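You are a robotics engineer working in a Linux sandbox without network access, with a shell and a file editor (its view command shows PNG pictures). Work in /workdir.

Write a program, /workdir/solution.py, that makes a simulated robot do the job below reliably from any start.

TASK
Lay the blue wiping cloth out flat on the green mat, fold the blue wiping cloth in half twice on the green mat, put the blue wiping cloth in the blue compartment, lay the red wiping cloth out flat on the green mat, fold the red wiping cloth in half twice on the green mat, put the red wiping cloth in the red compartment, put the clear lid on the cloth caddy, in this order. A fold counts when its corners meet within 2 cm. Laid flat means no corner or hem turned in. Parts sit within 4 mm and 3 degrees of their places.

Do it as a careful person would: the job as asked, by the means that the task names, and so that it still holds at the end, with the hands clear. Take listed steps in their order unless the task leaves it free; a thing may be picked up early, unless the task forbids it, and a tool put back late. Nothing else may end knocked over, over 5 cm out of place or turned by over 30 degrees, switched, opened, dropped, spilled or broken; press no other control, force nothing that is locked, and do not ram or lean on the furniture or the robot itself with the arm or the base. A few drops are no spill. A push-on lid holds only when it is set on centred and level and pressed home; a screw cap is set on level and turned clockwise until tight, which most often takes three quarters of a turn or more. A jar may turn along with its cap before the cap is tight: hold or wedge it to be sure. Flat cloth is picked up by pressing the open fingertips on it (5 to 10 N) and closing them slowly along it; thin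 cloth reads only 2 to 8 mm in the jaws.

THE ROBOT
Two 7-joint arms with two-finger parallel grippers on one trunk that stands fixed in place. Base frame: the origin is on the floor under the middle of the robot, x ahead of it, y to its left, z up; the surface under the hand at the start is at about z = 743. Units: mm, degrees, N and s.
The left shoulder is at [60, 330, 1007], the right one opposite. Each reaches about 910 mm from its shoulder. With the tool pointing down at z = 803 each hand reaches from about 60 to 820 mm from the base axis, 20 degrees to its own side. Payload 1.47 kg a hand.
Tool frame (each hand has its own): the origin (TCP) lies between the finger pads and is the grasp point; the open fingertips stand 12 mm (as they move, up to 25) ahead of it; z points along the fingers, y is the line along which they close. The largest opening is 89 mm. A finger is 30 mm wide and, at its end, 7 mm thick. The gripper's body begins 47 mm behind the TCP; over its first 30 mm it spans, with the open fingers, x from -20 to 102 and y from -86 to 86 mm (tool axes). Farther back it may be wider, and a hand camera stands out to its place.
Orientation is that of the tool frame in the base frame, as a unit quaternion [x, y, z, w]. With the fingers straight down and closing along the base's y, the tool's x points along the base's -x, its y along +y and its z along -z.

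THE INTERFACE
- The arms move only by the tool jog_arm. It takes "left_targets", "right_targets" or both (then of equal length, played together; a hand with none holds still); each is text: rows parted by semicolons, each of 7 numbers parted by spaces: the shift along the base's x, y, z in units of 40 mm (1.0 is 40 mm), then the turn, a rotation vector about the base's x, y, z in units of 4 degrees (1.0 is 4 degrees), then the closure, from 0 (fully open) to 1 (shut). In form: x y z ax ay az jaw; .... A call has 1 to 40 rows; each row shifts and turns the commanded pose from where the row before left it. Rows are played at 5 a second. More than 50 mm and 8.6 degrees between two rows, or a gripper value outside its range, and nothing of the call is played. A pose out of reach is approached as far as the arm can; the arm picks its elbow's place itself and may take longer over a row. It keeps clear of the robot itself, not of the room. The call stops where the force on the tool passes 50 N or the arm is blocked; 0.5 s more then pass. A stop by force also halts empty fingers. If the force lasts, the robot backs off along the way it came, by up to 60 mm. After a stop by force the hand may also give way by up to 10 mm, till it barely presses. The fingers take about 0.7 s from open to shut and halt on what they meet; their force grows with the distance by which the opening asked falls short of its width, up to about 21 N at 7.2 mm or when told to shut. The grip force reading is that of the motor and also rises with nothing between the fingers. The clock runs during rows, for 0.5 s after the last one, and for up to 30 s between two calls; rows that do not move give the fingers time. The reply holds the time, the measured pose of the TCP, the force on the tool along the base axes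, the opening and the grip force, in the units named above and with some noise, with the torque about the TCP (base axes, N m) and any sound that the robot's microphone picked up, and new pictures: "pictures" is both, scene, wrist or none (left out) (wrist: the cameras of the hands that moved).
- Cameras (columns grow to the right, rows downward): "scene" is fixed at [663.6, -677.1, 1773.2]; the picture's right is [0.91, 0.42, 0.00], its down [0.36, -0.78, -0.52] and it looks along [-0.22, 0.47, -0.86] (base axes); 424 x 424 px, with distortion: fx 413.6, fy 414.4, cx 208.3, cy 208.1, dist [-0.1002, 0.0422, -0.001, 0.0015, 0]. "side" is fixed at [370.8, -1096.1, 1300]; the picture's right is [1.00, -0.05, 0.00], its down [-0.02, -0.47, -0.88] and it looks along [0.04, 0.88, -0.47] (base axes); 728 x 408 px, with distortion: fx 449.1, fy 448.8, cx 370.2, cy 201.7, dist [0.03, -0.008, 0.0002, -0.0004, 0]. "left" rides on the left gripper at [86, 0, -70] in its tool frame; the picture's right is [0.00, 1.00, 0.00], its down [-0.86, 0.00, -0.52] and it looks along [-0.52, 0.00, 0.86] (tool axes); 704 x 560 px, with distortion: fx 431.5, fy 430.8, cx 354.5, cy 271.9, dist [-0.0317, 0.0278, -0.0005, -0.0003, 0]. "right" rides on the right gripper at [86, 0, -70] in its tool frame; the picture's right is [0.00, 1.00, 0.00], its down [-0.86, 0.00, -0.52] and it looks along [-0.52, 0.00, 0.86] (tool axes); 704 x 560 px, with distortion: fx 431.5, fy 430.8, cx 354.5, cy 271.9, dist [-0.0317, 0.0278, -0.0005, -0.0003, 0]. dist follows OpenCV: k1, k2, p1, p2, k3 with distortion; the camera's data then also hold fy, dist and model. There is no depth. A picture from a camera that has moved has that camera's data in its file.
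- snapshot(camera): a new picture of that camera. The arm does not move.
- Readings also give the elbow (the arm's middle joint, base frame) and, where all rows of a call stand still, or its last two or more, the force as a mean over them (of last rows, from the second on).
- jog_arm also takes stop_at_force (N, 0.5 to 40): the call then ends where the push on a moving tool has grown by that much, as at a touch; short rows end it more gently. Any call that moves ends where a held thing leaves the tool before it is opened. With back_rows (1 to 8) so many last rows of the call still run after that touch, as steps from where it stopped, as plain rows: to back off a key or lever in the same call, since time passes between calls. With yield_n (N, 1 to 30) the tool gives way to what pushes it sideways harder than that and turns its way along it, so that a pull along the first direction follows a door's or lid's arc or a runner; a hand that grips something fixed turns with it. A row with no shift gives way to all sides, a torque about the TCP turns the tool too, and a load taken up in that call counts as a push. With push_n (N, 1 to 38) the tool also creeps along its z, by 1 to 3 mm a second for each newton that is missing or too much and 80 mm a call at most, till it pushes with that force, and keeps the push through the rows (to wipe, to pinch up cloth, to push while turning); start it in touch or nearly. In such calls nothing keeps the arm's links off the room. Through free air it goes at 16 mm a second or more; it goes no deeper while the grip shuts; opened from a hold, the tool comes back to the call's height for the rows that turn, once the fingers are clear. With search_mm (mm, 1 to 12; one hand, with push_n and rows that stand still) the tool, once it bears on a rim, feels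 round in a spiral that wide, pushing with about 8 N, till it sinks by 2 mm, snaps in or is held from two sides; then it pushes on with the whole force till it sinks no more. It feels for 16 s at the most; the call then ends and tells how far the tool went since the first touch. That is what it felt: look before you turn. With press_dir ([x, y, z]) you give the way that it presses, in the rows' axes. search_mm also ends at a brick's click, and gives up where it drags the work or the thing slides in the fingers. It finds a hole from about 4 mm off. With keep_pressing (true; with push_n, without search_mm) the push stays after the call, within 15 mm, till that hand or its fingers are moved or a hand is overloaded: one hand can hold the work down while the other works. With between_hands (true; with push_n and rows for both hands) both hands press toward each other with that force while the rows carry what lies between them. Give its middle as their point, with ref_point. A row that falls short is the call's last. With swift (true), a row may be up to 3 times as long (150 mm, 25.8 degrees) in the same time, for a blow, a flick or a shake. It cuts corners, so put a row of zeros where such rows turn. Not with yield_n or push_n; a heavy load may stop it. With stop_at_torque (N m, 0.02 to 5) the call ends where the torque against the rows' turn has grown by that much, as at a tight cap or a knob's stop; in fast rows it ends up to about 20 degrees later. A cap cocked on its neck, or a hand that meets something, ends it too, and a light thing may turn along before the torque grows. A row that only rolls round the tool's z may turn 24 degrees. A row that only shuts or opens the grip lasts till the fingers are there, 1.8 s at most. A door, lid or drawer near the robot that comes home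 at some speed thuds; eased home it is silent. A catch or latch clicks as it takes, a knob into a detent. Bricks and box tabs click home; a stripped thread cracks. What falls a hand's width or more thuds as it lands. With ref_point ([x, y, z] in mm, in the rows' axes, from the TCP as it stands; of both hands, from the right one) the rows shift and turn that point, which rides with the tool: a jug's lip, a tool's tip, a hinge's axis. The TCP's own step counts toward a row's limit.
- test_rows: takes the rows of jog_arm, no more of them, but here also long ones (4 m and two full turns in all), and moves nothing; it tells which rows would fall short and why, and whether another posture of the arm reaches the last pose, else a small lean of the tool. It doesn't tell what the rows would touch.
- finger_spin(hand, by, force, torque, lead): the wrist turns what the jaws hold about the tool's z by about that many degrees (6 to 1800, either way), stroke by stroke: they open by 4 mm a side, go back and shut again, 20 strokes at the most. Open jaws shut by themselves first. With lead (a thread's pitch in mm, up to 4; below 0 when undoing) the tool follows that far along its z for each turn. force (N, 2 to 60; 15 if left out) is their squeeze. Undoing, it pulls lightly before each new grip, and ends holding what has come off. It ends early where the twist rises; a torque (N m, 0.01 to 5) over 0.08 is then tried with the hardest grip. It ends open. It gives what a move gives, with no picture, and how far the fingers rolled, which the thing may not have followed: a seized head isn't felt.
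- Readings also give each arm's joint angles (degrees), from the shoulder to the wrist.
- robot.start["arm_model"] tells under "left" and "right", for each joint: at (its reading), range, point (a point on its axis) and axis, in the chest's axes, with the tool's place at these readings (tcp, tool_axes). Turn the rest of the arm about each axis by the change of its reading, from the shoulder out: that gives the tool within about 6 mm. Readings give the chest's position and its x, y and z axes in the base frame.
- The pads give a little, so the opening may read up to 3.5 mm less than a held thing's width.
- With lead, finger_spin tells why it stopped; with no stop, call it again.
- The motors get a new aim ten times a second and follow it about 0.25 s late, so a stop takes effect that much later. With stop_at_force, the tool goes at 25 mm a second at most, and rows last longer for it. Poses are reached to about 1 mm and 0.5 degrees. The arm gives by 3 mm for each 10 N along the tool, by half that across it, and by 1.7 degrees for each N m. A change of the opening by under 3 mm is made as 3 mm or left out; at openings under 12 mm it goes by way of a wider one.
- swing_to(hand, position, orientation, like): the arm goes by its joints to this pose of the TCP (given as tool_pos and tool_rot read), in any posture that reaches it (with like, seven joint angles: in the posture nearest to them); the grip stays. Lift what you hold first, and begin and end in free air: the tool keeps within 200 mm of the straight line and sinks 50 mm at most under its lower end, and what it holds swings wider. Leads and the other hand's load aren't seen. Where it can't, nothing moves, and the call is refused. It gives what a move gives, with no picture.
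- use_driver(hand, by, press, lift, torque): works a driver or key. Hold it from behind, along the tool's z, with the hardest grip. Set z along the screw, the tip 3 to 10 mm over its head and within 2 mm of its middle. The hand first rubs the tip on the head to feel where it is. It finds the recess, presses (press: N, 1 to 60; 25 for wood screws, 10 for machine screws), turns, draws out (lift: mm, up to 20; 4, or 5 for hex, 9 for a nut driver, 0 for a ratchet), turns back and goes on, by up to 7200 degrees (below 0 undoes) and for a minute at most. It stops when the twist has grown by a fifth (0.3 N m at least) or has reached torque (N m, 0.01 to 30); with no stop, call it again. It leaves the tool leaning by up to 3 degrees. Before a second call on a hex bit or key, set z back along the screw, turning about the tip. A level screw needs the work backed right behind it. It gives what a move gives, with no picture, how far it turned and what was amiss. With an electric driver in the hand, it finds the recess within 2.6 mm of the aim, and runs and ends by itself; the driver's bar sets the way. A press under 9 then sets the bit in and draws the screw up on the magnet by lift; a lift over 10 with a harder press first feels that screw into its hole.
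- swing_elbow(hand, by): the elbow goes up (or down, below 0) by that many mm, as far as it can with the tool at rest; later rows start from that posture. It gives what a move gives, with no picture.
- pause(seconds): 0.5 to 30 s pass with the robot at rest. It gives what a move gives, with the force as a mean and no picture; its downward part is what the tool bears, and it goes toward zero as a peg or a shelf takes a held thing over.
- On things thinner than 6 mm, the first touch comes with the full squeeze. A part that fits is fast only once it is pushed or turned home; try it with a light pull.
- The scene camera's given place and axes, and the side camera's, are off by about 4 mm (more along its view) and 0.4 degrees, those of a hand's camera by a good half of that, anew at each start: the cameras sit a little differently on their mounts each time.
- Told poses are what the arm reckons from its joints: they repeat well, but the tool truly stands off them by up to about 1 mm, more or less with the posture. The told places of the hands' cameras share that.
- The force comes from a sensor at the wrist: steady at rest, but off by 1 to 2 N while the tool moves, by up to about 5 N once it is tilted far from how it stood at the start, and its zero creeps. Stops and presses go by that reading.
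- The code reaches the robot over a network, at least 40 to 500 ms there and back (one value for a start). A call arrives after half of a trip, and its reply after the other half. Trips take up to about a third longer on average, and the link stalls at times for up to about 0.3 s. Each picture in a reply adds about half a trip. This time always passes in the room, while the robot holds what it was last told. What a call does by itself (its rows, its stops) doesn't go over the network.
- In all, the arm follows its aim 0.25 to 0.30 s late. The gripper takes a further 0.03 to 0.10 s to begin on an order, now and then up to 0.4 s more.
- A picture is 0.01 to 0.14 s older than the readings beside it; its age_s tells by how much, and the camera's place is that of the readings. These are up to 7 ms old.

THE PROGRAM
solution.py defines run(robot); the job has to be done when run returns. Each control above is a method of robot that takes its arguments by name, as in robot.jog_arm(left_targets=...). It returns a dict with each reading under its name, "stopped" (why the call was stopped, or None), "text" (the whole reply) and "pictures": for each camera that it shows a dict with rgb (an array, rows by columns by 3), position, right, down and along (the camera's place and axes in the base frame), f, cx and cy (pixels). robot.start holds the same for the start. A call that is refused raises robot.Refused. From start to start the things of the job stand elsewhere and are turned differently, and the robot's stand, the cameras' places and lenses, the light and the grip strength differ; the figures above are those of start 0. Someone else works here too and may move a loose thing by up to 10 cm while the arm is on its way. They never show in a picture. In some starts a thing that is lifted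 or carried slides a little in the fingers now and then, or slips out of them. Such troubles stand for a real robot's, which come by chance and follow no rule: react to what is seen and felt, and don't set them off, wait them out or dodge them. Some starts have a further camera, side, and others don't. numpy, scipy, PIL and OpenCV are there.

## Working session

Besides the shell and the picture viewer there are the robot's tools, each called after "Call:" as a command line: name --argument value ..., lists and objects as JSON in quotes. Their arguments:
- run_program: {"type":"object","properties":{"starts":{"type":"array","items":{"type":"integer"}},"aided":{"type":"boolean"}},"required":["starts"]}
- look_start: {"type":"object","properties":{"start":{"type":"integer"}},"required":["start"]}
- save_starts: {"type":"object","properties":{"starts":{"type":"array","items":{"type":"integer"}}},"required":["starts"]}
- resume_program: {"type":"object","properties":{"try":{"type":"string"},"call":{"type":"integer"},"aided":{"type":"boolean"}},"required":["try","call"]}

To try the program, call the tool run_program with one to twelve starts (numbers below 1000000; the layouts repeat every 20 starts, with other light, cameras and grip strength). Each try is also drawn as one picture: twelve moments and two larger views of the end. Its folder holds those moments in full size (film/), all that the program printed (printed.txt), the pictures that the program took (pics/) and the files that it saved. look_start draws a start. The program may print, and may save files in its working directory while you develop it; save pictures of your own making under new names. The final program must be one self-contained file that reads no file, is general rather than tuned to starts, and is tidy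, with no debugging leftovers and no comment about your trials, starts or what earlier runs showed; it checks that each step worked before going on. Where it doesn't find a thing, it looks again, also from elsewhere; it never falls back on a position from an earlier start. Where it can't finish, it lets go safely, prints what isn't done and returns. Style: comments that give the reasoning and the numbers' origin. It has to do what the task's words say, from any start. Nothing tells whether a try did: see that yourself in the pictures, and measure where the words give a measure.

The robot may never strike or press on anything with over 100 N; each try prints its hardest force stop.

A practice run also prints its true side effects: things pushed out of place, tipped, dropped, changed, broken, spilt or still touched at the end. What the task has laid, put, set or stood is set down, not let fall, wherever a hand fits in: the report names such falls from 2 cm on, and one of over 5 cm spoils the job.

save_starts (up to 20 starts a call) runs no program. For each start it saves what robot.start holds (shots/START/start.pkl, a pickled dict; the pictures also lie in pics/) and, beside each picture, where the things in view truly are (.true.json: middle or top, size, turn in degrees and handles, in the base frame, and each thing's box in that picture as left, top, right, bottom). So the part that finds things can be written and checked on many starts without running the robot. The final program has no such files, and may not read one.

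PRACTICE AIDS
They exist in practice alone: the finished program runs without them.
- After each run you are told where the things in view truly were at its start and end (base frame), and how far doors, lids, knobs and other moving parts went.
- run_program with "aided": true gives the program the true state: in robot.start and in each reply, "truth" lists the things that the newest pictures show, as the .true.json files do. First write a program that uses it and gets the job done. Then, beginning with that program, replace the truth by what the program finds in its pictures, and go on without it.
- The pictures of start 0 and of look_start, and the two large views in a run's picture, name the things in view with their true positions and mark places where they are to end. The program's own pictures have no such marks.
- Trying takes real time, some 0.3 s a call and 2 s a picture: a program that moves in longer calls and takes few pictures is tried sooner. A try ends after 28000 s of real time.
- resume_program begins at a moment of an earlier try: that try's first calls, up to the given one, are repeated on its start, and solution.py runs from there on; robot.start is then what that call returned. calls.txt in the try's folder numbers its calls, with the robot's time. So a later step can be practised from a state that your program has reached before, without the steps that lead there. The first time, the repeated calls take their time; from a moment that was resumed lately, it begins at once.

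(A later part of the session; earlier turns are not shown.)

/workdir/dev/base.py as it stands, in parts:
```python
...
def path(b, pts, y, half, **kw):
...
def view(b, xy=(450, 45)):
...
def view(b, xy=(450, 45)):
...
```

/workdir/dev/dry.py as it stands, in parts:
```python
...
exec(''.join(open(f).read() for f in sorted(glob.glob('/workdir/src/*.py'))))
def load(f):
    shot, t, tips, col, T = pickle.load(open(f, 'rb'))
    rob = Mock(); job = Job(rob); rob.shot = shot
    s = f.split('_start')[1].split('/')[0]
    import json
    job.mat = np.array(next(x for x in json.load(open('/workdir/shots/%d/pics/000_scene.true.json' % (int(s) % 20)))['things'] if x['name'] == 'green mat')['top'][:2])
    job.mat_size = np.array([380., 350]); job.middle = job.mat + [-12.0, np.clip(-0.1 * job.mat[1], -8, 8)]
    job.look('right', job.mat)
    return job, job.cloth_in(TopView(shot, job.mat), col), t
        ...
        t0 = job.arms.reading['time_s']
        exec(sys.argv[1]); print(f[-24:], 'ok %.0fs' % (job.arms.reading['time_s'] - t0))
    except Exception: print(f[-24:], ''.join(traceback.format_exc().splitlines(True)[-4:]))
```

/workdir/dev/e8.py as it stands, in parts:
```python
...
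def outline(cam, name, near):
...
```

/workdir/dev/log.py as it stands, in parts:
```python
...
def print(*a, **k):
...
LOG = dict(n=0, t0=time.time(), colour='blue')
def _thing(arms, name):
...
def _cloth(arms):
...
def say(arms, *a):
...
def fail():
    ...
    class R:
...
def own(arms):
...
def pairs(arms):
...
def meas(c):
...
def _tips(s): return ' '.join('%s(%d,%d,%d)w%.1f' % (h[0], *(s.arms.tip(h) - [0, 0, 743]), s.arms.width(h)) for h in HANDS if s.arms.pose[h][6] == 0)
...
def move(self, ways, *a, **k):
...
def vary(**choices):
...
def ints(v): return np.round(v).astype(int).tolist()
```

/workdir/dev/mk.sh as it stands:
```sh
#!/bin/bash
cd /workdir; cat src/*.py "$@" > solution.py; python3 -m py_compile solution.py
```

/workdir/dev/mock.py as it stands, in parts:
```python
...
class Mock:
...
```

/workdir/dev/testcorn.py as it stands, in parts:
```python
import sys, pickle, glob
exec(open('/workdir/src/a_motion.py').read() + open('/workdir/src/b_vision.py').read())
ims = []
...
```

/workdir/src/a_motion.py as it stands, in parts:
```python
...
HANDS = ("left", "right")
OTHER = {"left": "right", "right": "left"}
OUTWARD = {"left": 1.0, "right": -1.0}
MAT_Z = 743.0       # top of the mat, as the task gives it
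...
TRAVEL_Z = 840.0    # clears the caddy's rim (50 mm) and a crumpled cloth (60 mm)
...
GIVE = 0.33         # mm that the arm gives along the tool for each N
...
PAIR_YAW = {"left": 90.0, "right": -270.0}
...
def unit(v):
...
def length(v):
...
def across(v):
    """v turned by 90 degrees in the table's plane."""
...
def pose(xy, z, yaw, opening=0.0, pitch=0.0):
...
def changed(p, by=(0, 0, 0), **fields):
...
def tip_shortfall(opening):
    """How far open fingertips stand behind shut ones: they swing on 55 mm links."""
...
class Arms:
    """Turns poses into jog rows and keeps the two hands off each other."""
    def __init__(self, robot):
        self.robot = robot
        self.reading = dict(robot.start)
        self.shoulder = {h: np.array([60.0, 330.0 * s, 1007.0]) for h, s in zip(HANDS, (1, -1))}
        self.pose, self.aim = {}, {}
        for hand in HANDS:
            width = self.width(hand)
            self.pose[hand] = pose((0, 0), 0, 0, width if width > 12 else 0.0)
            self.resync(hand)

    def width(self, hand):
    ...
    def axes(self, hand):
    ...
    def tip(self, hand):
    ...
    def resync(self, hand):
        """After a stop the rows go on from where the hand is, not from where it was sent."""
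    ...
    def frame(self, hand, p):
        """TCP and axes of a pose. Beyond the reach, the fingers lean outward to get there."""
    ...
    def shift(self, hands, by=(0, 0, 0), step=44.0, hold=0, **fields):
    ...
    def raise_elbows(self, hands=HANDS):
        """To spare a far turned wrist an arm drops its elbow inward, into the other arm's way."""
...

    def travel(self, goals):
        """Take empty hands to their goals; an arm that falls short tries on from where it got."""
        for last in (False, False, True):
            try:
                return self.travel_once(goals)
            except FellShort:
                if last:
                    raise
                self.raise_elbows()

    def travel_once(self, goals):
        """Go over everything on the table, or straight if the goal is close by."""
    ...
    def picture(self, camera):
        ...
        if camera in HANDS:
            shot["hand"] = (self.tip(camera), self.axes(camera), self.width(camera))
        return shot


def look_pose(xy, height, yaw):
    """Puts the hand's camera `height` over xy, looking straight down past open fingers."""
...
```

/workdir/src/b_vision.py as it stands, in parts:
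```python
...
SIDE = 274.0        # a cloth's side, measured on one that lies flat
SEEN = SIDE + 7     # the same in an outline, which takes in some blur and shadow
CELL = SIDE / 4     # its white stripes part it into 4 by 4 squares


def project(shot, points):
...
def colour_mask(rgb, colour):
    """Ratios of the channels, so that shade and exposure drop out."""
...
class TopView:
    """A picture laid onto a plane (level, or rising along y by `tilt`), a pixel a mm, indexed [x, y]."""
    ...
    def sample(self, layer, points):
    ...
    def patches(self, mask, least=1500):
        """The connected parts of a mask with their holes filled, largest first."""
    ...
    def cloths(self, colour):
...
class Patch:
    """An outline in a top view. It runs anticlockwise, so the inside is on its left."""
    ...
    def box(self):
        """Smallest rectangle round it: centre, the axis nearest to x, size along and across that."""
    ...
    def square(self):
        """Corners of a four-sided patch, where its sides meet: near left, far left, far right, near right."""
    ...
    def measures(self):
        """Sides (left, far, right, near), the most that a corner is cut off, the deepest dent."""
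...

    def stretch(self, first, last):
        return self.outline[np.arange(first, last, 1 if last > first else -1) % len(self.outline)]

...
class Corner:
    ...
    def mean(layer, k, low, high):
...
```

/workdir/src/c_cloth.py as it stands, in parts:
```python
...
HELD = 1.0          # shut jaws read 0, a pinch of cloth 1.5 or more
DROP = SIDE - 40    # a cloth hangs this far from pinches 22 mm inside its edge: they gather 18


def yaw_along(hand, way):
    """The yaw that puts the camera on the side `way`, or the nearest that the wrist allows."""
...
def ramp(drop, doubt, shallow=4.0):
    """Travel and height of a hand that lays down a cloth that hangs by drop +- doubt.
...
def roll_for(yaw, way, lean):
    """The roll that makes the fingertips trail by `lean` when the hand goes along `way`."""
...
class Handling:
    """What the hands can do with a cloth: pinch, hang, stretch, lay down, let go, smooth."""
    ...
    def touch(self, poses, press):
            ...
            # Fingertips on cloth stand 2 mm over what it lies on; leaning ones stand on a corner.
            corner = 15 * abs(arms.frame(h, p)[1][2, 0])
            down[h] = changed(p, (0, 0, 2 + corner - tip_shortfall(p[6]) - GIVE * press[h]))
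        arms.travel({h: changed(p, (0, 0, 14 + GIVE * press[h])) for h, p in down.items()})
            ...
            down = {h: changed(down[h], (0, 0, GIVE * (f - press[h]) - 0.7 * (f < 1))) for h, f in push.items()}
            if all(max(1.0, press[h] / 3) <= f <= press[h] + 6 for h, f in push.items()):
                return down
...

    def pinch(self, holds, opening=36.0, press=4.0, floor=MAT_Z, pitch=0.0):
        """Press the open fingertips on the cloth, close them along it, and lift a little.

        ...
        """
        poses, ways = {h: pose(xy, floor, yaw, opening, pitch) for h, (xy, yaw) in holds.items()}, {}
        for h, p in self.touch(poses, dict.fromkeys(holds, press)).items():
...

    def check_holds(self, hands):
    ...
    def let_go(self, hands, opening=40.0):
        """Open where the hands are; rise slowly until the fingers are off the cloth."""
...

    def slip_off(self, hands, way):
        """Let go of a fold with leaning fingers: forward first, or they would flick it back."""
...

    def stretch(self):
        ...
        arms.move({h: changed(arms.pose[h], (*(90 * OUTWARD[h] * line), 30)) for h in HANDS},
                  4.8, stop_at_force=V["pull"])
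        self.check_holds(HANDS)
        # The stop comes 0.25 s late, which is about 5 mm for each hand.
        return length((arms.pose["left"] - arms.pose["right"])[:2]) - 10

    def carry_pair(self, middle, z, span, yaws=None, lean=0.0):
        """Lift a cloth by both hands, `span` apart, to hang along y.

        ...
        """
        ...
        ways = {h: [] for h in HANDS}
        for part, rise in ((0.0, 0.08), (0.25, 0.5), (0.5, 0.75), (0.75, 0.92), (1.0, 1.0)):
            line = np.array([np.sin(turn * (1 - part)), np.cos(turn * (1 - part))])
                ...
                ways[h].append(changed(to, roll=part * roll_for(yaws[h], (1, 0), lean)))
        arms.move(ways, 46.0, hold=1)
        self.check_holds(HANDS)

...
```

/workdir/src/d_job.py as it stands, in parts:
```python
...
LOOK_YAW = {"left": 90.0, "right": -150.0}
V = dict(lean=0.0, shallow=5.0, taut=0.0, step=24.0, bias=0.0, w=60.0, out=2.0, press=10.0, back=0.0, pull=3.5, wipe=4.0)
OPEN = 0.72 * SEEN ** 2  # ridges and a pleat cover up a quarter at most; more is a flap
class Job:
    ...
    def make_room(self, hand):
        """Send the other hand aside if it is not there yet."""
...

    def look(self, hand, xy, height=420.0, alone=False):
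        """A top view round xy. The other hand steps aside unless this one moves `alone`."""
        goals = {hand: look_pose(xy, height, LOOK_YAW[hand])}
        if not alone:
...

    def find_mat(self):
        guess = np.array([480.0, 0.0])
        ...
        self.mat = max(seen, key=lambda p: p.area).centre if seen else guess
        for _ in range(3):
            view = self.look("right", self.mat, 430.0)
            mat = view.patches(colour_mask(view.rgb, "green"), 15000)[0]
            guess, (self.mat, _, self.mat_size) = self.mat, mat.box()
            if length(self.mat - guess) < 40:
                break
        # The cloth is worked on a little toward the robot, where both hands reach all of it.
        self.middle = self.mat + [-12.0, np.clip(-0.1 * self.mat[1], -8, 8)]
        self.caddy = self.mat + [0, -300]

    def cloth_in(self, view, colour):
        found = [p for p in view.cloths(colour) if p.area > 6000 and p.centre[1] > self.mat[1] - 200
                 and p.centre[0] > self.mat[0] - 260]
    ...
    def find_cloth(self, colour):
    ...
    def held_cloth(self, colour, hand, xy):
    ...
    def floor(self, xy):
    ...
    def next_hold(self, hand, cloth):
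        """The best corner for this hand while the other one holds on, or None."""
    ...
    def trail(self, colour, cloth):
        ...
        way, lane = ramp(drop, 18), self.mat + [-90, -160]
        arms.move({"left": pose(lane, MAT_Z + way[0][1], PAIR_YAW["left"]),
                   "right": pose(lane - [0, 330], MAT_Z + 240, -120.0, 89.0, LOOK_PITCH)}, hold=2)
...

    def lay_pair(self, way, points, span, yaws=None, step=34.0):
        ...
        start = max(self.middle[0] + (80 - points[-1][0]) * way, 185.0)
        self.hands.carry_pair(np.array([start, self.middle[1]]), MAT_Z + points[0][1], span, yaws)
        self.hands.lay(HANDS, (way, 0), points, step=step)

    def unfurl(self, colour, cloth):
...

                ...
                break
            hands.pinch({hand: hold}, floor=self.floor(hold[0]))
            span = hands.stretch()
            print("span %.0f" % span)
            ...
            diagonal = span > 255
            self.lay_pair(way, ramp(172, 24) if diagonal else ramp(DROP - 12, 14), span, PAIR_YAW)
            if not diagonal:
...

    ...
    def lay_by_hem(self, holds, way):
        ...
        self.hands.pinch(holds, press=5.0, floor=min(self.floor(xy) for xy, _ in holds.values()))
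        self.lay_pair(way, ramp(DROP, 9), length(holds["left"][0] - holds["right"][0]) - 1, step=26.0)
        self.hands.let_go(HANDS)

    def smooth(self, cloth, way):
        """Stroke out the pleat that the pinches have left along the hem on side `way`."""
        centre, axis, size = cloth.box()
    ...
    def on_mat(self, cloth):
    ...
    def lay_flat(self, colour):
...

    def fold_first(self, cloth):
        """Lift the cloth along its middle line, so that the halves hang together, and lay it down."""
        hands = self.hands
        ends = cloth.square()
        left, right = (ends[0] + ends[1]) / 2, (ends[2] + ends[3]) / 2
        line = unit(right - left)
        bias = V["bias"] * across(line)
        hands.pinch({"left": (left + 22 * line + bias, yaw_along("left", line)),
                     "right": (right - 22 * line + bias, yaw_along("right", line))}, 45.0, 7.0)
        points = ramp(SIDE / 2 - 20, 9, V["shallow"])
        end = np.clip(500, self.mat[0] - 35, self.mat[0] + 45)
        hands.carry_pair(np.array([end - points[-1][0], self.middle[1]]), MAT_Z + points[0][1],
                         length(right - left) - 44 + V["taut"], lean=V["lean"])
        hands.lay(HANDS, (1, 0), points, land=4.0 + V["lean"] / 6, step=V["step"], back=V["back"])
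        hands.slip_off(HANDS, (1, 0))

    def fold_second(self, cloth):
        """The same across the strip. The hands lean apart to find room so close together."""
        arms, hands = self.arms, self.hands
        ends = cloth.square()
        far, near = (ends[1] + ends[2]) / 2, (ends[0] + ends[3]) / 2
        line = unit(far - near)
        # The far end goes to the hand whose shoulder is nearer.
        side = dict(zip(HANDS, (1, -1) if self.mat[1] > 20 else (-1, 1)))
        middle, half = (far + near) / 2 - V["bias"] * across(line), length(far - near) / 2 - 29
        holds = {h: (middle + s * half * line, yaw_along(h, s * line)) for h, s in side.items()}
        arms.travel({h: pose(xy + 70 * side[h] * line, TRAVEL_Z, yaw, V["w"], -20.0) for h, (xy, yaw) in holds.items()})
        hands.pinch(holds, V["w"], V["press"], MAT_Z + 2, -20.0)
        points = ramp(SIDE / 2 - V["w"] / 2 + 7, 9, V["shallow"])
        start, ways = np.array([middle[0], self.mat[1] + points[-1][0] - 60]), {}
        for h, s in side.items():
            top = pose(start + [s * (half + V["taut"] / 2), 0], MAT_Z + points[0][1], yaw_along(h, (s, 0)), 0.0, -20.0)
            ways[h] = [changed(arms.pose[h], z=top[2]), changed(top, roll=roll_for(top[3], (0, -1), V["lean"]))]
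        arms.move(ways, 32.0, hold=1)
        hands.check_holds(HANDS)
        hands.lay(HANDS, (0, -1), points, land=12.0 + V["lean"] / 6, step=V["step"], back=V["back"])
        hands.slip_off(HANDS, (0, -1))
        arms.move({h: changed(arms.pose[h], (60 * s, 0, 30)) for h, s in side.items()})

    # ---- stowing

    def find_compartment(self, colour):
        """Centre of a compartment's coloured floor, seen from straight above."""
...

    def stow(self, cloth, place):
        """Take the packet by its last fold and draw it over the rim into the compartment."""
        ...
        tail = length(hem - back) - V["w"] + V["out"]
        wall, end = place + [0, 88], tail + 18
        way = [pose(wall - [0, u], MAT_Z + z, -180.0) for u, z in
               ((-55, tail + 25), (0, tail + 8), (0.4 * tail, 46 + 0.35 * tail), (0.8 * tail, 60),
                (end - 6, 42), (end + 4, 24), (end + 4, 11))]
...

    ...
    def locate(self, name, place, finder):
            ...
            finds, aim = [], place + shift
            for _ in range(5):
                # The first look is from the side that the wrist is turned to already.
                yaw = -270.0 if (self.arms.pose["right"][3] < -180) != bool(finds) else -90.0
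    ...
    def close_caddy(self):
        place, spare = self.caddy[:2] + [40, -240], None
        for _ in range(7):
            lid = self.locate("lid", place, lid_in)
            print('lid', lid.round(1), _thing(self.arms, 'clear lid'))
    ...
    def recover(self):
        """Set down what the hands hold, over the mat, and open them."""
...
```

```bash
cd /workdir && grep -h "^R[23]" runs/026_*/log.txt | cut -c1-140 | grep -B1 "^R3"; python3 - <<'EOF'
import re
p='/workdir/src/a_motion.py'; s=open(p).read()
s=s.replace('''        self.pose, self.aim = {}, {}
''','''        self.pose, self.aim = {}, {}
        self.camera_error = {h: np.zeros(2) for h in HANDS}  # along the picture's right and down
''')
s=s.replace('''            shot["hand"] = (self.tip(camera), self.axes(camera), self.width(camera))
''','''            shot["hand"] = (self.tip(camera), self.axes(camera), self.width(camera))
            shot["position"] = shot["position"] - self.camera_error[camera] @ [shot["right"], shot["down"]]
''')
s=s.replace('''    def travel(self, goals):
        """Take empty hands to their goals; an arm that falls short tries on from where it got."""
        for last in (False, False, True):
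            try:
                return self.travel_once(goals)
            except FellShort:
                if last:
                    raise
                self.raise_elbows()
''','''    def wound_up(self, hand):
        """Whether the arm has drifted toward the limits of its upper arm, forearm or wrist."""
        joints = self.reading[hand + "_joint angles"]
        return abs(joints[2]) > 145 or abs(joints[4]) > 100 or joints[5] < 0

    def unwind(self, hand):
        """Swing an empty hand to its own side, into a posture like that of the start."""
        if self.pose[hand][2] < 940:
            self.shift([hand], z=950.0)
        try:
            self.reading.update(self.robot.swing_to(
                hand=hand, position=[380.0, 330.0 * OUTWARD[hand], 1010.0], orientation=[0.0, 1.0, 0.0, 0.0],
                like=list(self.robot.start[hand + "_joint angles"])))
        except self.robot.Refused:
            self.raise_elbows([hand])
        self.resync(hand)

    def travel(self, goals):
        """Take empty hands to their goals; an arm that falls short tries on in another posture."""
        for attempt in range(3):
            for h in goals:
                if attempt == 2 or self.wound_up(h):
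                    self.unwind(h)
            try:
                return self.travel_once(goals)
            except FellShort:
                if attempt == 2:
                    raise
                self.raise_elbows()
''')
open(p,'w').write(s)

p='/workdir/src/b_vision.py'; s=open(p).read()
s=s.replace('''    def stretch(self, first, last):''','''    def stripe(self, point, along):
        """The middle of the stripe that runs `along` within 20 mm of the point."""
        aside, run = np.arange(-20, 20.1, 0.5), np.arange(-14.0, 15.0, 2.0)
        points = point + aside[:, None, None] * across(along) + run[:, None] * along
        grey = np.median(self.view.sample(self.view.greyness, points), 1)
        peak = np.clip(grey - (np.median(grey) + grey.max()) / 2, 1e-9, None)
        return point + peak @ aside / peak.sum() * across(along)

    def wide_hem(self, way):
        """Of the hems toward `way` and away from it, one is a full stripe wide: the way to that one."""
        offset, whites = self.outline - self.centre, []
        between = abs(offset @ across(way)) < 0.35 * np.ptp(offset @ across(way))
        for side in (way, -way):
            edge = self.outline[between & (offset @ side > 0)]
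            grey = self.view.sample(self.view.greyness, edge - np.arange(-1.0, 11.0)[:, None, None] * side)
            whites.append(np.median(np.clip(grey - grey[-1], 0, None).sum(0)))
        return way if whites[0] > whites[1] else -way

    def halfway(self, point, along):
        """The cloth's middle line near the point: the edge of the middle stripe toward the wide hem."""
        return self.stripe(point, along) + STRIPE / 2 * self.wide_hem(across(along))

    def stretch(self, first, last):''')
s=s.replace('''CELL = SIDE / 4     # its white stripes part it into 4 by 4 squares
''','''CELL = SIDE / 4     # its white stripes part it into 4 by 4 squares
STRIPE = 5.4        # their width; each square has one along two of its sides
''')
open(p,'w').write(s)
EOF
python3 - <<'EOF'
import sys, pickle, glob
exec(''.join(open(f).read() for f in sorted(glob.glob('/workdir/src/*.py'))))
np.set_printoptions(linewidth=200, precision=1, suppress=True)
ok=0;n=0
for f in sorted(glob.glob('/workdir/runs/026_*/k_*.pkl')):
    shot,t,tips,col,T=pickle.load(open(f,'rb'))
    if not t or t.get('lies_open',0)<0.93 or shot['along'][2]>-0.9: continue
    k=np.array(t['own_corners'])[:,:2]; c=k.mean(0)
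    v=TopView(shot,c,(200,200)); P=v.cloths(col)
    if not P or not P[0].whole: continue
    P=P[0]; centre,axis,size=P.box()
    r=[]
    for a in (axis,across(axis)):
        w=P.wide_hem(a)
        # material direction of the wide hem
        e=[unit(k[1]-k[0]),unit(k[3]-k[0])]
        i=int(np.argmax([abs(w@x) for x in e])); r.append('%s%d'%('+' if w@e[i]>0 else '-',i))
    n+=1; print(sorted(r),end=' ')
EOF
```

```text
R2 lean=0 shallow=6 w=60 press=10 taut=0 bias=0 35 [[-6, -4, -4], [5, 12, 0], [5, 12, 8], [-3, -20, -4]] sides [149, 139, 146, 141] cut 12 d
R3 w=40 press=14 out=2 38 [[-10, -6, -4], [8, 14, -1], [6, 12, 9], [-5, -22, -4]] [347, -260] {'name': 'blue wiping cloth', 'centre': [338.0
--
R2 lean=20 shallow=6 w=60 press=10 taut=0 bias=0 40 [[23, -2, 0], [-6, -18, 0], [-15, 12, 0], [-1, 6, 0]] sides [141, 139, 154, 132] cut 13 
R3 w=60 press=8 out=2 31 [[14, -3, 0], [-5, -18, 0], [-11, 12, 0], [1, 8, 0]] [346, -261] {'name': 'blue wiping cloth', 'centre': [340.0, -2
R2 lean=0 shallow=4 w=75 press=10 taut=4 bias=0 42 [[0, 0, -1], [-7, -20, -1], [-8, 5, 3], [15, 16, 0]] sides [147, 143, 141, 154] cut 10 de
R3 w=40 press=8 out=10 73 [[10, 9, 4], [-32, -23, -12], [-8, 5, -4], [30, 9, 12]] [344, -162] {'name': 'blue wiping cloth', 'centre': [356.0
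R2 lean=20 shallow=4 w=60 press=10 taut=0 bias=0 32 [[-8, 7, 0], [-10, -14, 0], [12, -7, 0], [6, 13, 0]] sides [147, 149, 144, 143] cut 6 de
R3 w=40 press=14 out=2 46 [[-6, -1, -1], [-16, -22, -1], [12, 14, -1], [10, 10, 3]] [344, -260] {'name': 'blue wiping cloth', 'centre': [343
R2 lean=0 shallow=4 w=75 press=10 taut=4 bias=0 48 [[-14, 18, 0], [-9, -26, 1], [16, -10, 0], [8, 19, 0]] sides [148, 143, 132, 146] cut 8 d
R3 w=40 press=8 out=10 77 [[-27, -2, -19], [-27, -16, -20], [35, 10, 19], [20, 8, 21]] [397, -212] {'name': 'blue wiping cloth', 'centre': [
['-0', '-1'] ['-0', '-1'] ['-0', '-1'] ['-0', '-1'] ['-0', '-1'] ['-0', '-1'] ['-0', '-1'] ['-0', '-1'] ['-0', '-1'] ['-0', '-1'] ['-0', '-1'] ['-0', '-1'] ['-0', '-1'] ['-0', '-1'] ['-0', '-1'] ['-0', '-1'] ['-0', '-1'] ['-0', '-1'] ['-0', '-1'] ['-0', '-1'] ['-0', '-1'] ['-0', '-1'] ['-0', '-1'] ['-0', '-1'] ['-0', '-1'] ['-0', '-1'] ['-0', '-1'] ['-0', '-1'] ['-0', '-1'] ['-0', '-1'] ['-0', '-1'] ['-0', '-1'] ['-0', '-1'] ['-0', '-1'] ['-0', '-1'] ['-0', '-1'] ['-0', '-1'] ['-0', '-1'] ['-0', '-1'] ['-0', '-1'] ['-0', '-1'] ['-0', '-1'] ['-0', '-1'] ['-0', '-1'] ['-0', '-1'] ['-0', '-1'] ['-0', '-1'] ['-0', '-1'] ['-0', '-1'] ['-0', '-1'] ['-0', '-1'] ['-0', '-1'] ['-0', '-1'] ['-0', '-1'] ['-0', '-1'] ['-0', '-1'] ['-0', '-1'] ['-0', '-1'] ['-0', '-1'] ['-0', '-1'] ['-0', '-1'] ['-0', '-1'] ['-0', '-1'] ['-0', '-1'] ['-0', '-1'] ['-0', '-1'] ['-0', '-1'] ['-0', '-1'] ['-0', '-1'] ['-0', '-1'] 
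```

```bash
cd /workdir && for s in 0 11 12 13 16; do grep -A2 ">> stow" runs/026_start$s/log.txt | cut -c1-120; done; PLAIN=1 R=120 python3 dev/show.py 5 270 runs/026_start0/k_22.pkl runs/026_start11/k_21.pkl runs/026_start12/k_10.pkl runs/026_start13/k_24.pkl runs/026_start16/k_28.pkl runs/026_start0/k_23.pkl runs/026_start11/k_22.pkl runs/026_start12/k_11.pkl runs/026_start13/k_25.pkl runs/026_start16/k_29.pkl
```

```text
305s >> stow 348,37,1 359,53,6 359,52,14 351,20,1 0.26
     pinch r [436, -58] y-173 w3.9 F [(7.8, 2.1)]
323s pic 23 right 259,-220,2 277,-200,5 275,-202,15 264,-236,2 0.25
428s >> stow 418,74,1 389,58,1 380,88,1 394,82,1 0.26
     pinch r [441, -27] y-193 w7.6 F [(2.9, 1.4)]
447s pic 22 right 291,-207,2 272,-222,2 266,-192,2 278,-196,2 0.24
154s >> stow 367,161,1 360,141,1 359,166,5 382,177,2 0.27
     pinch r [433, 35] y-177 w4.1 F [(4.8, 4.1)]
172s pic 11 right 322,-75,18 281,-107,2 305,-79,10 342,-75,26 0.28
335s >> stow 364,93,1 361,72,1 383,79,1 378,99,1 0.26
     pinch r [433, -27] y-179 w3.1 F [(7.9, 1.9)]
355s pic 25 right 271,-199,2 261,-220,2 289,-184,2 287,-188,6 0.27
536s >> stow 374,117,1 379,73,2 404,89,1 396,118,1 0.25
     pinch r [446, -15] y-177 w2.9 F [(2.7, 2.8)]
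554s pic 29 right 343,-135,3 343,-148,2 405,-123,41 390,-124,43 0.26
```

View /workdir/t.png

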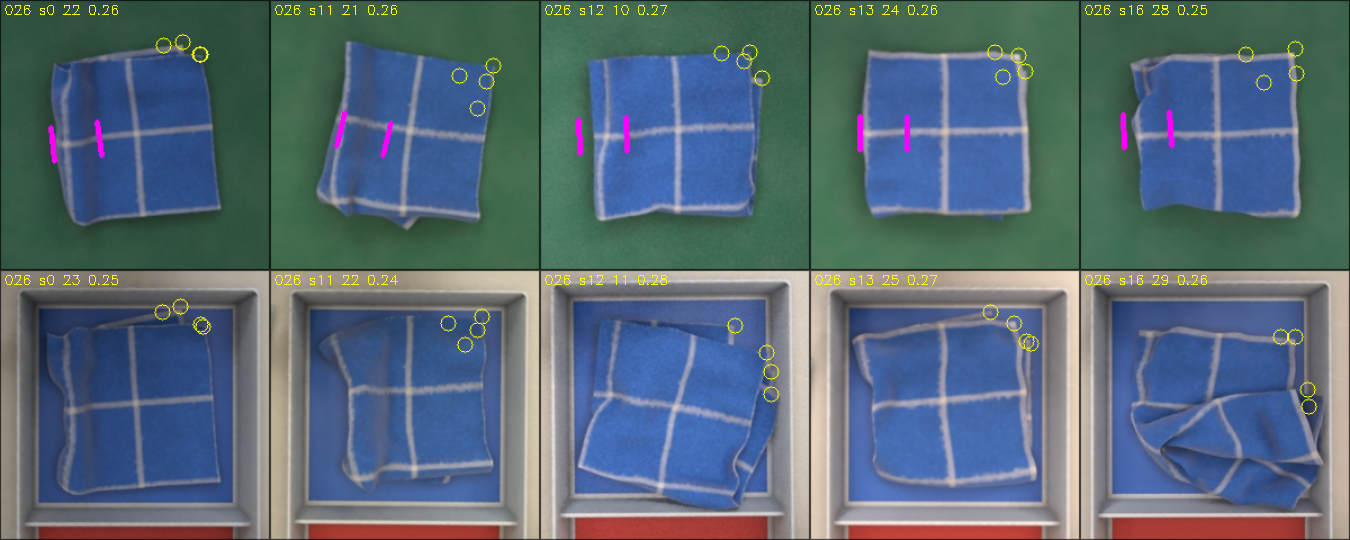

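```bash
cd /workdir && python3 - <<'EOF'
p='/workdir/src/c_cloth.py'; s=open(p).read()
s=s.replace('''DROP = SIDE - 40    # a cloth hangs this far from pinches 22 mm inside its edge: they gather 18
''','''DROP = SIDE - 29    # a cloth hangs this far from pinches at its hem
CLEAR = 14.0        # a hem is carried this much over a ramp's top: dragged the wrong way, it would tuck
''')
s=s.replace('''            if all(max(1.0, press[h] / 3) <= f <= press[h] + 6 for h, f in push.items()):''',
'''            if all(max(1.0, 0.8 * press[h] - 1.5) <= f <= press[h] + 6 for h, f in push.items()):''')
s=s.replace('''        for _ in range(5):
            arms.move(down, 8.0, hold=1)''','''        for _ in range(7):
            arms.move(down, 8.0, hold=1)''')
s=s.replace('''floor=MAT_Z, pitch=0.0):''','''floor=MAT_Z, pitch=0.0, roll=0.0):''')
s=s.replace('''{h: pose(xy, floor, yaw, opening, pitch) for h, (xy, yaw) in holds.items()}, {}''','''{h: changed(pose(xy, floor, yaw, opening, pitch), roll=roll) for h, (xy, yaw) in holds.items()}, {}''')
s=s.replace('''            corner = 15 * abs(arms.frame(h, p)[1][2, 0])
''','''            corner = abs(arms.frame(h, p)[1][2, :2]) @ [15, p[6] / 2 + 5]
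''')
s=s.replace('''    def slip_off(self, hands, way):''','''    def spread(self, hands, way):
        """Undo a pinch at a hem: open while pressing, and draw the hem out along `way`."""
        ways = {}
        for h in hands:
            p = changed(self.arms.pose[h], z=MAT_Z + 2 - GIVE * V["spread"])
            # The rear finger all but stands on the cloth, while the front one takes the hem along.
            ways[h] = [p] + [changed(p, (*((w / 2 + V["draw"] * w / 44) * np.asarray(way)), -tip_shortfall(w)), opening=w)
                             for w in (13.0, 21.0, 29.0, 37.0, 44.0, 44.0)]
            ways[h] += [changed(ways[h][-1], (0, 0, up)) for up in (8, 90)]
        self.arms.move(ways)

    def slip_off(self, hands, way):''')
s=s.replace('''                  4.8, stop_at_force=V["pull"])''','''                  3.7, stop_at_force=V["pull"])''')
s=s.replace('''        # The stop comes 0.25 s late, which is about 5 mm for each hand.
        return length((arms.pose["left"] - arms.pose["right"])[:2]) - 10''','''        # The stop comes 0.25 s late, which is about 4 mm for each hand.
        return length((arms.pose["left"] - arms.pose["right"])[:2]) - 8''')
s=s.replace('''((0.0, 0.08), (0.25, 0.5), (0.5, 0.75), (0.75, 0.92), (1.0, 1.0))''','''((0.0, 0.08), (0.2, 0.6), (0.45, 0.92), (0.75, 1.0), (1.0, 1.0))''')
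s=s.replace('''        arms.move(ways, 46.0, hold=1)
        self.check_holds(HANDS)''','''        arms.move(ways, 46.0, hold=2)
        self.check_holds(HANDS)''')
open(p,'w').write(s)

p='/workdir/src/d_job.py'; s=open(p).read()
s=s.replace('''pull=3.5, wipe=4.0)''','''pull=3.5, wipe=4.0,
         spread=4.0, draw=10.0, land=4.0, hands=1, roll=0.0, w1=45.0)''')
a=s.index('        for _ in range(3):\n            view = self.look("right", self.mat, 430.0)'); b=s.index('        # The cloth is worked on')
s=s[:a]+'''        for _ in range(3):
            first, guess = self.mat_from("right", 0.0), self.mat
            self.mat, _, self.mat_size = first.box()
            if length(self.mat - guess) < 50:
                break
        # A camera's error on its mount turns with the hand, so it cancels between opposite looks.
        second = self.mat_from("right", -180.0)
        self.mat = (self.mat + second.box()[0]) / 2
        for hand, mat in (("right", second), ("left", self.mat_from("left", 0.0))):
            shot = mat.view.shot
            self.arms.camera_error[hand] = np.array([shot["right"], shot["down"]])[:, :2] @ (mat.box()[0] - self.mat)
'''+s[b:]
s=s.replace('''    def look(self, hand, xy, height=420.0, alone=False):''','''    def look(self, hand, xy, height=420.0, alone=False, yaw=None):''')
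s=s.replace('''look_pose(xy, height, LOOK_YAW[hand])}''','''look_pose(xy, height, LOOK_YAW[hand] if yaw is None else yaw)}''')
s=s.replace('''    def find_mat(self):''','''    def mat_from(self, hand, yaw):
        view = self.look(hand, self.mat, yaw=yaw)
        return view.patches(colour_mask(view.rgb, "green"), 15000)[0]

    def find_mat(self):''')
s=s.replace('''pose(lane, MAT_Z + way[0][1], PAIR_YAW["left"])''','''pose(lane, MAT_Z + way[0][1] + CLEAR, PAIR_YAW["left"])''')
s=s.replace('''self.middle[1]]), MAT_Z + points[0][1], span, yaws)''','''self.middle[1]]), MAT_Z + points[0][1] + CLEAR, span, yaws)''')
s=s.replace('''            hands.pinch({hand: hold}, floor=self.floor(hold[0]))
''','''            try:
                hands.pinch({hand: hold}, press=4.5, floor=self.floor(hold[0]))
            except Trouble:
                if arms.pose[hand][6] > 0 or arms.width(hand) >= HELD:
                    raise
                hold = self.next_hold(hand, self.held_cloth(colour, hand, hold[0] + 0.2 * (hold[0] - arms.pose[OTHER[hand]][:2])))
                if hold is None:
                    break
                hands.pinch({hand: hold}, 44.0, 8.0, self.floor(hold[0]))
''')
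s=s.replace('''ramp(DROP - 12, 14)''','''ramp(DROP - 14, 16)''')
s=s.replace('''step=26.0)
        self.hands.let_go(HANDS)''','''step=26.0)
        if V["spread"]:
            self.hands.spread(HANDS, (way, 0))
        else:
            self.hands.let_go(HANDS)''')
a=s.index('    def fold_first(self, cloth):'); b=s.index('    # ---- stowing')
s=s[:a]+'''    def fold_first(self, cloth):
        """Lift the cloth along its middle line, so that the halves hang together, and lay it down."""
        hands = self.hands
        ends = cloth.square()
        left, right = (ends[0] + ends[1]) / 2, (ends[2] + ends[3]) / 2
        line = unit(right - left)
        left, right = (cloth.halfway(p, line) + V["bias"] * across(line) for p in (left + 23 * line, right - 23 * line))
        line = unit(right - left)
        hands.pinch({"left": (left, yaw_along("left", line)), "right": (right, yaw_along("right", line))}, V["w1"], 7.0)
        points = ramp(SIDE / 2 - V["w1"] / 2 + 8, 10, V["shallow"])
        end = np.clip(500, self.mat[0] - 25, self.mat[0] + 55)
        hands.carry_pair(np.array([end - points[-1][0], self.middle[1]]), MAT_Z + points[0][1] + CLEAR,
                         length(right - left) + V["taut"], lean=V["lean"])
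        hands.lay(HANDS, (1, 0), points, land=V["land"] + V["lean"] / 6, step=V["step"], back=V["back"])
        hands.slip_off(HANDS, (1, 0))

    def lay_packet(self, places, drop, pitch=0.0):
        """Lay the halves that hang from the hands (hand -> x, yaw) down toward the caddy."""
        arms, hands, points = self.arms, self.hands, ramp(drop, 13, V["shallow"])
        ways, start = {}, self.mat[1] + points[-1][0] - 75
        for h, (x, yaw) in places.items():
            top = pose((x, start), MAT_Z + points[0][1] + CLEAR, yaw, 0.0, pitch)
            ways[h] = [changed(arms.pose[h], z=top[2]), changed(top, roll=roll_for(yaw, (0, -1), V["lean"]))]
        arms.move(ways, 32.0, hold=3)
        hands.check_holds(places)
        hands.lay(places, (0, -1), points, land=V["land"] + 6 + V["lean"] / 6, step=V["step"], back=V["back"])
        hands.slip_off(places, (0, -1))

    def fold_second(self, cloth):
        """The same across the strip. The hands lean apart to find room so close together."""
        arms, hands = self.arms, self.hands
        ends = cloth.square()
        far, near = (ends[1] + ends[2]) / 2, (ends[0] + ends[3]) / 2
        line = unit(far - near)
        far, near = (cloth.halfway(p, line) + V["bias"] * across(line) for p in (far - 29 * line, near + 29 * line))
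        line, middle, half = unit(far - near), (far + near) / 2, length(far - near) / 2
        drop = SIDE / 2 - V["w"] / 2 + 12
        if V["hands"] == 1:
            hand = "left" if self.mat[1] > 70 else "right"
            self.make_room(hand)
            hands.pinch({hand: (middle, yaw_along(hand, line))}, V["w"], V["press"], MAT_Z + 1)
            self.lay_packet({hand: (middle[0], 180 * OUTWARD[hand])}, drop)
            return
        # The far end goes to the hand whose shoulder is nearer.
        side = dict(zip(HANDS, (1, -1) if self.mat[1] > 20 else (-1, 1)))
        holds = {h: (middle + s * half * line, yaw_along(h, s * line)) for h, s in side.items()}
        arms.travel({h: pose(xy + 70 * side[h] * line, TRAVEL_Z, yaw, V["w"], -20.0) for h, (xy, yaw) in holds.items()})
        hands.pinch(holds, V["w"], V["press"], MAT_Z + 1, -20.0)
        self.lay_packet({h: (middle[0] + s * (half + V["taut"] / 2), yaw_along(h, (s, 0))) for h, s in side.items()}, drop, -20.0)
        arms.move({h: changed(arms.pose[h], (60 * s, 0, 30)) for h, s in side.items()})

    def take_packet(self, cloth):
        """Pinch all layers at the last fold; returns how far the packet will hang."""
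        ends = cloth.square()
        back, hem = (ends[2] + ends[3]) / 2, (ends[0] + ends[1]) / 2
        line = unit(ends[2] - ends[3])
        self.make_room("right")
        yaw = yaw_along("right", line)
        self.hands.pinch({"right": (back + (V["w"] / 2 - V["out"]) * across(line), yaw)},
                         V["w"], V["press"], MAT_Z + 2, roll=roll_for(yaw, (0, -1), V["roll"]))
        return length(hem - back) - V["w"] + V["out"] + 6

    def relay(self, cloth):
        tail = self.take_packet(cloth)
        self.lay_packet({"right": (cloth.centre[0], -180.0)}, tail + 8)

'''+s[b:]
a=s.index('        ends = cloth.square()\n        back, hem', s.index('def stow')); b=s.index('        wall, end = place')
s=s[:a]+'        tail = self.take_packet(cloth)\n'+s[b:]
s=s.replace("wall, end = place + [0, 88], tail + 18","wall, end = place + [0, 88], tail + 14")
s=s.replace("((-55, tail + 25), (0, tail + 8)","((-55, tail + 35), (0, tail + 12)")
open(p,'w').write(s)
EOF
cat > dev/t7.py <<'EOF'

import json
REC = {}
def rec(kind, **k):
    with open('rec.jsonl', 'a') as f: f.write(json.dumps(dict(kind=kind, **k), default=lambda o: np.round(o, 1).tolist()) + '\n')
def snap(arms, tag):
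    REC[tag] = dict(k=own(arms), tips={h: [*arms.tip(h), arms.width(h)] for h in HANDS if arms.pose[h][6] == 0}, t=arms.reading['time_s'], open=(_cloth(arms) or {}).get('lies_open'))
def lay(self, hands, way, points, land=2.0, step=28.0, back=12.0):
    arms, way = self.arms, np.asarray(way, float)
    say(arms, '   hang', _tips(self)); snap(arms, 'hang'); REC['pinch'] = LOG['pinch']; REC['F'] = LOG['F']
    end = points[-1][0]; at = {h: arms.pose[h].copy() for h in hands}
    go = lambda pts: arms.move({h: [changed(at[h], (*(u * way), 0), z=MAT_Z + z) for u, z in pts] for h in hands}, step)
    rest = [(end - back / 3, 22), (end - back * 2 / 3, max(16, land + 4)), (end - back, land + 2), (end - back, land)]
    if LOG.get('split'):
        go(points); snap(arms, 'ramp'); go(rest)
    else: go(points + rest)
    self.check_holds(hands); say(arms, '   laid', _tips(self)); snap(arms, 'laid')
Handling.lay = lay
_corners = Patch.corners
def corners(self):
    found = _corners(self); k = own(LOG['arms'])
    if k is not None and self.area < OPEN:
        for c in found: c.doubt += 7 * (np.linalg.norm(k[:, :2] - c.place, axis=1).min() > 14)
    return found
Patch.corners = corners
def is_flat(self, cloth):
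    sides, cut, dent = cloth.measures()
    return cloth.whole and self.on_mat(cloth) and sides.min() > SEEN - 34 and cut < 12 and dent < 14 and LOG.get('hemmed')
Job.is_flat = is_flat
_lbh = Job.lay_by_hem
def lay_by_hem(self, holds, way):
    v = vary(spread=[0, 3, 3, 6, 6], draw=[0, 10, 20]); REC.clear(); snap(self.arms, 'before')
    _lbh(self, holds, way); snap(self.arms, 'after'); LOG['hemmed'] = True
    rec('hem', V=V, way=way, pic=LOG['n'] + 1, **REC); print('H', v, REC['after']['open'])
Job.lay_by_hem = lay_by_hem
_unwind = Arms.unwind
def unwind(self, hand):
    q, t = ints(self.reading[hand + '_joint angles']), self.reading['time_s']; _unwind(self, hand)
    print('UNWIND', hand, q, ints(self.reading[hand + '_joint angles']), '%.1f s' % (self.reading['time_s'] - t), ints(self.pose[hand]), self.reading['stopped'])
Arms.unwind = unwind
def trial(job, kind, f, cloth, c):
    REC.clear(); snap(job.arms, 'before'); n = LOG['n']; LOG['split'] = True
    try: f(cloth)
    finally: LOG['split'] = False
    snap(job.arms, 'after'); job.places[c] = own(job.arms)[:, :2].mean(0) * 0 + job.mat; cloth = job.find_cloth(c)
    rec(kind, V=V, pic0=n, pic=LOG['n'], q={h: job.arms.reading[h + '_joint angles'] for h in HANDS}, **REC)
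    return cloth
GRIPS = [(60, 2, 12, 0), (60, -8, 12, 0), (50, 6, 12, 7), (75, 2, 12, 0), (44, 2, 14, 0), (64, 8, 12, 6)]
def grip():
    V.update(zip(('w', 'out', 'press', 'roll'), random.choice(GRIPS)))
    return ' '.join('%s=%g' % (k, V[k]) for k in ('w', 'out', 'press', 'roll'))
def run(robot):
    job = Job(robot); arms = LOG['arms'] = job.arms; random.seed(os.urandom(8)); print(os.getcwd())
    LOG['cap'] = 2500
    job.find_mat(); print('mat', job.mat.round(1), _thing(arms, 'green mat'), arms.camera_error)
    try:
      for c in ('blue', 'red'):
        LOG['colour'] = c; done = 0
        while True:
            try:
                LOG['hemmed'] = False
                cloth = job.lay_flat(c); say(arms, 'FLAT', (cloth.square().mean(0) - own(arms)[:, :2].mean(0)).round(1))
                v = vary(lean=[0, 20, 35], shallow=[3, 5], taut=[0, 3], step=[24], back=[0], bias=[-5, -2.5, 0, 0, 2.5], w1=[36, 45], land=[4, 12])
                cloth = trial(job, 'f1', job.fold_first, cloth, c); done += 1
                p = pairs(arms); print('R1', v, [ints(q) for q in p], meas(cloth))
                if max(map(length, p)) > 19: continue
                v = vary(hands=[1, 2], lean=[0, 25], shallow=[3, 5], w=[45, 60], press=[10], taut=[2], bias=[0, 4, 8], land=[4, 10])
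                cloth = trial(job, 'f2', job.fold_second, cloth, c)
                print('R2', v, '%.0f' % spread(arms), ints(own(arms) - own(arms).mean(0)), meas(cloth))
                for _ in range(2):
                    if spread(arms) > 50: break
                    v = grip() + ' ' + vary(lean=[0, 25], shallow=[4], land=[6])
                    cloth = trial(job, 'relay', job.relay, cloth, c)
                    print('RR', v, '%.0f' % spread(arms), ints(own(arms) - own(arms).mean(0)), meas(cloth))
                if spread(arms) > 60: continue
                v = grip(); REC.clear(); snap(arms, 'before'); n = LOG['n']
                place = job.find_compartment(c)
                job.stow(cloth, place); job.look('right', place, 330.0); snap(arms, 'after')
                rec('stow', V=V, pic0=n, pic=LOG['n'], place=place, **REC)
                print('R3', v, '%.0f' % spread(arms), ints(own(arms) - own(arms).mean(0)), ints(place))
                for h in HANDS: arms.unwind(h)
                break
            except Trouble:
                fail()
                try: job.recover()
                except Exception: fail(); raise Late
            except Exception:
                fail(); raise Late
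    except Late: print('LATE')
    print('real %.0f' % (time.time() - LOG['t0']))
EOF
cat >> dev/mock.py <<'EOF'
    def swing_to(s, hand, position, orientation, like):
        s.p[hand] = np.array(position); s.R[hand] = Ro.from_quat(orientation); s.yaw[hand] = 0.0
        s.r.update({hand + '_tool_pos': list(position), hand + '_tool_rot': list(orientation), hand + '_joint angles': list(like)})
        return dict(s.r, stopped=None)
EOF
dev/mk.sh dev/log.py dev/t7.py
FL="runs/026_start0/k_19.pkl runs/026_start12/k_07.pkl runs/026_start16/k_25.pkl runs/026_start3/k_13.pkl runs/026_start1/k_10.pkl runs/026_start5/k_09.pkl"
python3 dev/dry.py "V.update(lean=35);job.fold_first(cloth)" $FL; python3 dev/dry.py "job.lay_by_hem(*job.hem_holds(cloth))" $FL
grep -B2 "^R1" runs/026_*/log.txt | grep pic | awk '{print $1,$(NF-6),$(NF-5), $2,$3,$4}' | head -20
```

```text
runs/026_start0/k_19.pkl ok 18s
uns/026_start12/k_07.pkl ok 18s
uns/026_start16/k_25.pkl ok 18s
runs/026_start3/k_13.pkl ok 18s
runs/026_start1/k_10.pkl ok 18s
runs/026_start5/k_09.pkl ok 18s
runs/026_start0/k_19.pkl ok 20s
uns/026_start12/k_07.pkl ok 20s
uns/026_start16/k_25.pkl ok 20s
runs/026_start3/k_13.pkl ok 20s
runs/026_start1/k_10.pkl ok 20s
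runs/026_start5/k_09.pkl ok 20s
runs/026_start0/log.txt-273s 20 right pic 20 right
runs/026_start1/log.txt- 7 right 98s pic 7
runs/026_start1/log.txt-172s 11 right pic 11 right
runs/026_start10/log.txt-294s 14 right pic 14 right
runs/026_start11/log.txt-394s 19 right pic 19 right
runs/026_start12/log.txt-122s 8 right pic 8 right
runs/026_start13/log.txt-301s 22 right pic 22 right
runs/026_start14/log.txt-148s 9 right pic 9 right
runs/026_start14/log.txt-225s 13 right pic 13 right
runs/026_start14/log.txt-300s 17 right pic 17 right
runs/026_start16/log.txt-138s 9 right pic 9 right
runs/026_start16/log.txt-429s 22 right pic 22 right
runs/026_start16/log.txt-506s 26 right pic 26 right
runs/026_start3/log.txt-268s 16 right pic 16 right
runs/026_start5/log.txt-196s 10 right pic 10 right
runs/026_start7/log.txt-182s 10 right pic 10 right
```

```bash
cd /workdir && python3 - <<'EOF'
p='dev/dry.py'; s=open(p).read()
s=s.replace("def load(f):","if os.environ.get('DEV'):\n    os.makedirs('/tmp/dry', exist_ok=True); sys.argv[2:] = [os.path.abspath(f) for f in sys.argv[2:]]\n    _src = ''.join(open(f).read() for f in os.environ['DEV'].split()); os.chdir('/tmp/dry'); _print = print; exec(_src); _dprint = print\nimport builtins\ndef load(f):")
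s=s.replace("rob = Mock(); job = Job(rob); rob.shot = shot","rob = Mock(); rob.r['truth'] = rob.start['truth'] = T; job = Job(rob); rob.shot = shot\n    if os.environ.get('DEV'): LOG['arms'] = job.arms; LOG['colour'] = col")
s=s.replace("; print(f[-24:], 'ok","; builtins.print(f[-24:], 'ok").replace("except Exception: print(f","except Exception: builtins.print(f")
open(p,'w').write(s)
EOF
export DEV="dev/log.py dev/t7.py"
ST="runs/026_start0/k_20.pkl runs/026_start12/k_08.pkl runs/026_start16/k_26.pkl runs/026_start3/k_16.pkl runs/026_start1/k_11.pkl runs/026_start5/k_10.pkl runs/026_start14/k_09.pkl"
for h in 1 2; do python3 dev/dry.py "V.update(hands=$h,lean=25,w=60);trial(job,'f2',job.fold_second,cloth,'blue')" $ST; done
PK="runs/026_start0/k_22.pkl runs/026_start11/k_21.pkl runs/026_start12/k_10.pkl runs/026_start16/k_28.pkl"
python3 dev/dry.py "grip();V.update(roll=7,lean=25);trial(job,'relay',job.relay,cloth,'blue');job.stow(cloth,job.mat+[-95,-305]);[job.arms.unwind(h) for h in HANDS]" $PK
python3 dev/dry.py "job.find_mat();job.lay_by_hem(*job.hem_holds(cloth));trial(job,'f1',job.fold_first,cloth,'blue')" runs/026_start0/k_19.pkl runs/026_start12/k_07.pkl
python3 dev/dry.py "job.unfurl('blue',cloth)" runs/026_start0/k_06.pkl runs/026_start0/k_13.pkl;  tail -5 /tmp/dry/log.txt; tail -1 /tmp/dry/rec.jsonl
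```

```text
runs/026_start0/k_20.pkl ok 19s
uns/026_start12/k_08.pkl ok 25s
uns/026_start16/k_26.pkl   File "<string>", line 770, in slip_off
  File "<string>", line 94, in move
  File "<string>", line 211, in move
Trouble: the hands would touch each other

runs/026_start3/k_16.pkl ok 19s
runs/026_start1/k_11.pkl ok 19s
runs/026_start5/k_10.pkl ok 19s
uns/026_start14/k_09.pkl ok 19s
runs/026_start0/k_20.pkl   File "<string>", line 770, in slip_off
  File "<string>", line 94, in move
  File "<string>", line 211, in move
Trouble: the hands would touch each other

uns/026_start12/k_08.pkl ok 29s
uns/026_start16/k_26.pkl ok 30s
runs/026_start3/k_16.pkl ok 22s
runs/026_start1/k_11.pkl ok 29s
runs/026_start5/k_10.pkl ok 22s
uns/026_start14/k_09.pkl ok 22s
runs/026_start0/k_22.pkl ok 40s
uns/026_start11/k_21.pkl ok 39s
uns/026_start12/k_10.pkl ok 42s
uns/026_start16/k_28.pkl ok 39s
runs/026_start0/k_19.pkl ok 53s
uns/026_start12/k_07.pkl ok 54s
runs/026_start0/k_06.pkl ok 105s
runs/026_start0/k_13.pkl ok 105s
     pinch r [425, 75] y-300 w2.0 F [(4.490525097501039, 1.8)]
span 404
 99s    hang l(184,242,210)w2.0 r(185,-161,210)w2.0 511,-116,5 393,80,4 563,154,14 478,17,1 0.42
104s    laid l(539,242,2)w2.0 r(539,-161,2)w2.0 511,-116,5 393,80,4 563,154,14 478,17,1 0.42
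108s pic 12 left 511,-116,5 393,80,4 563,154,14 478,17,1 0.42
{"kind": "f1", "V": {"lean": 0.0, "shallow": 5.0, "taut": 0.0, "step": 24.0, "bias": 0.0, "w": 60.0, "out": 2.0, "press": 10.0, "back": 0.0, "pull": 3.5, "wipe": 4.0, "spread": 3, "draw": 0, "land": 4.0, "hands": 1, "roll": 0.0, "w1": 45.0}, "pic0": 10, "pic": 11, "q": {"left": [0, 0, 0, 0, 0, 0, -45.01535999999997], "right": [0, 0, 0, 0, 0, 0, 13.477480000000298]}, "before": {"k": [[589.0, -14.0, 748.0], [328.0, -1.0, 744.0], [334.0, 270.0, 747.0], [595.0, 260.0, 744.0]], "tips": {}, "t": 38.60000000000001, "open": 0.95}, "hang": {"k": [[589.0, -14.0, 748.0], [328.0, -1.0, 744.0], [334.0, 270.0, 747.0], [595.0, 260.0, 744.0]], "tips": {"left": [256.5035561246143, 251.36316806744856, 889.5000000000606, 2.0], "right": [256.4972830998803, 21.643636031028066, 889.5020000001682, 2.0]}, "t": 47.20000000000001, "open": 0.95}, "pinch": {"left": [[464.1, 245.2], 88.82570248966738], "right": [[459.4, 15.5], -271.1742975103326]}, "F": [[6.9995221593561645, 0.8], [6.994681276615789, 0.8]], "ramp": {"k": [[589.0, -14.0, 748.0], [328.0, -1.0, 744.0], [334.0, 270.0, 747.0], [595.0, 260.0, 744.0]], "tips": {"left": [494.50435612461445, 251.36316806744856, 773.0000000000606, 2.0], "right": [494.49808309988043, 21.643636031028066, 773.0020000001682, 2.0]}, "t": 50.70000000000001, "open": 0.95}, "laid": {"k": [[589.0, -14.0, 748.0], [328.0, -1.0, 744.0], [334.0, 270.0, 747.0], [595.0, 260.0, 744.0]], "tips": {"left": [494.50435612461445, 251.36316806744856, 747.0000000000606, 2.0], "right": [494.49808309988043, 21.643636031028066, 747.0020000001682, 2.0]}, "t": 52.20000000000001, "open": 0.95}, "after": {"k": [[589.0, -14.0, 748.0], [328.0, -1.0, 744.0], [334.0, 270.0, 747.0], [595.0, 260.0, 744.0]], "tips": {}, "t": 54.10000000000001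, "open": 0.95}}
```

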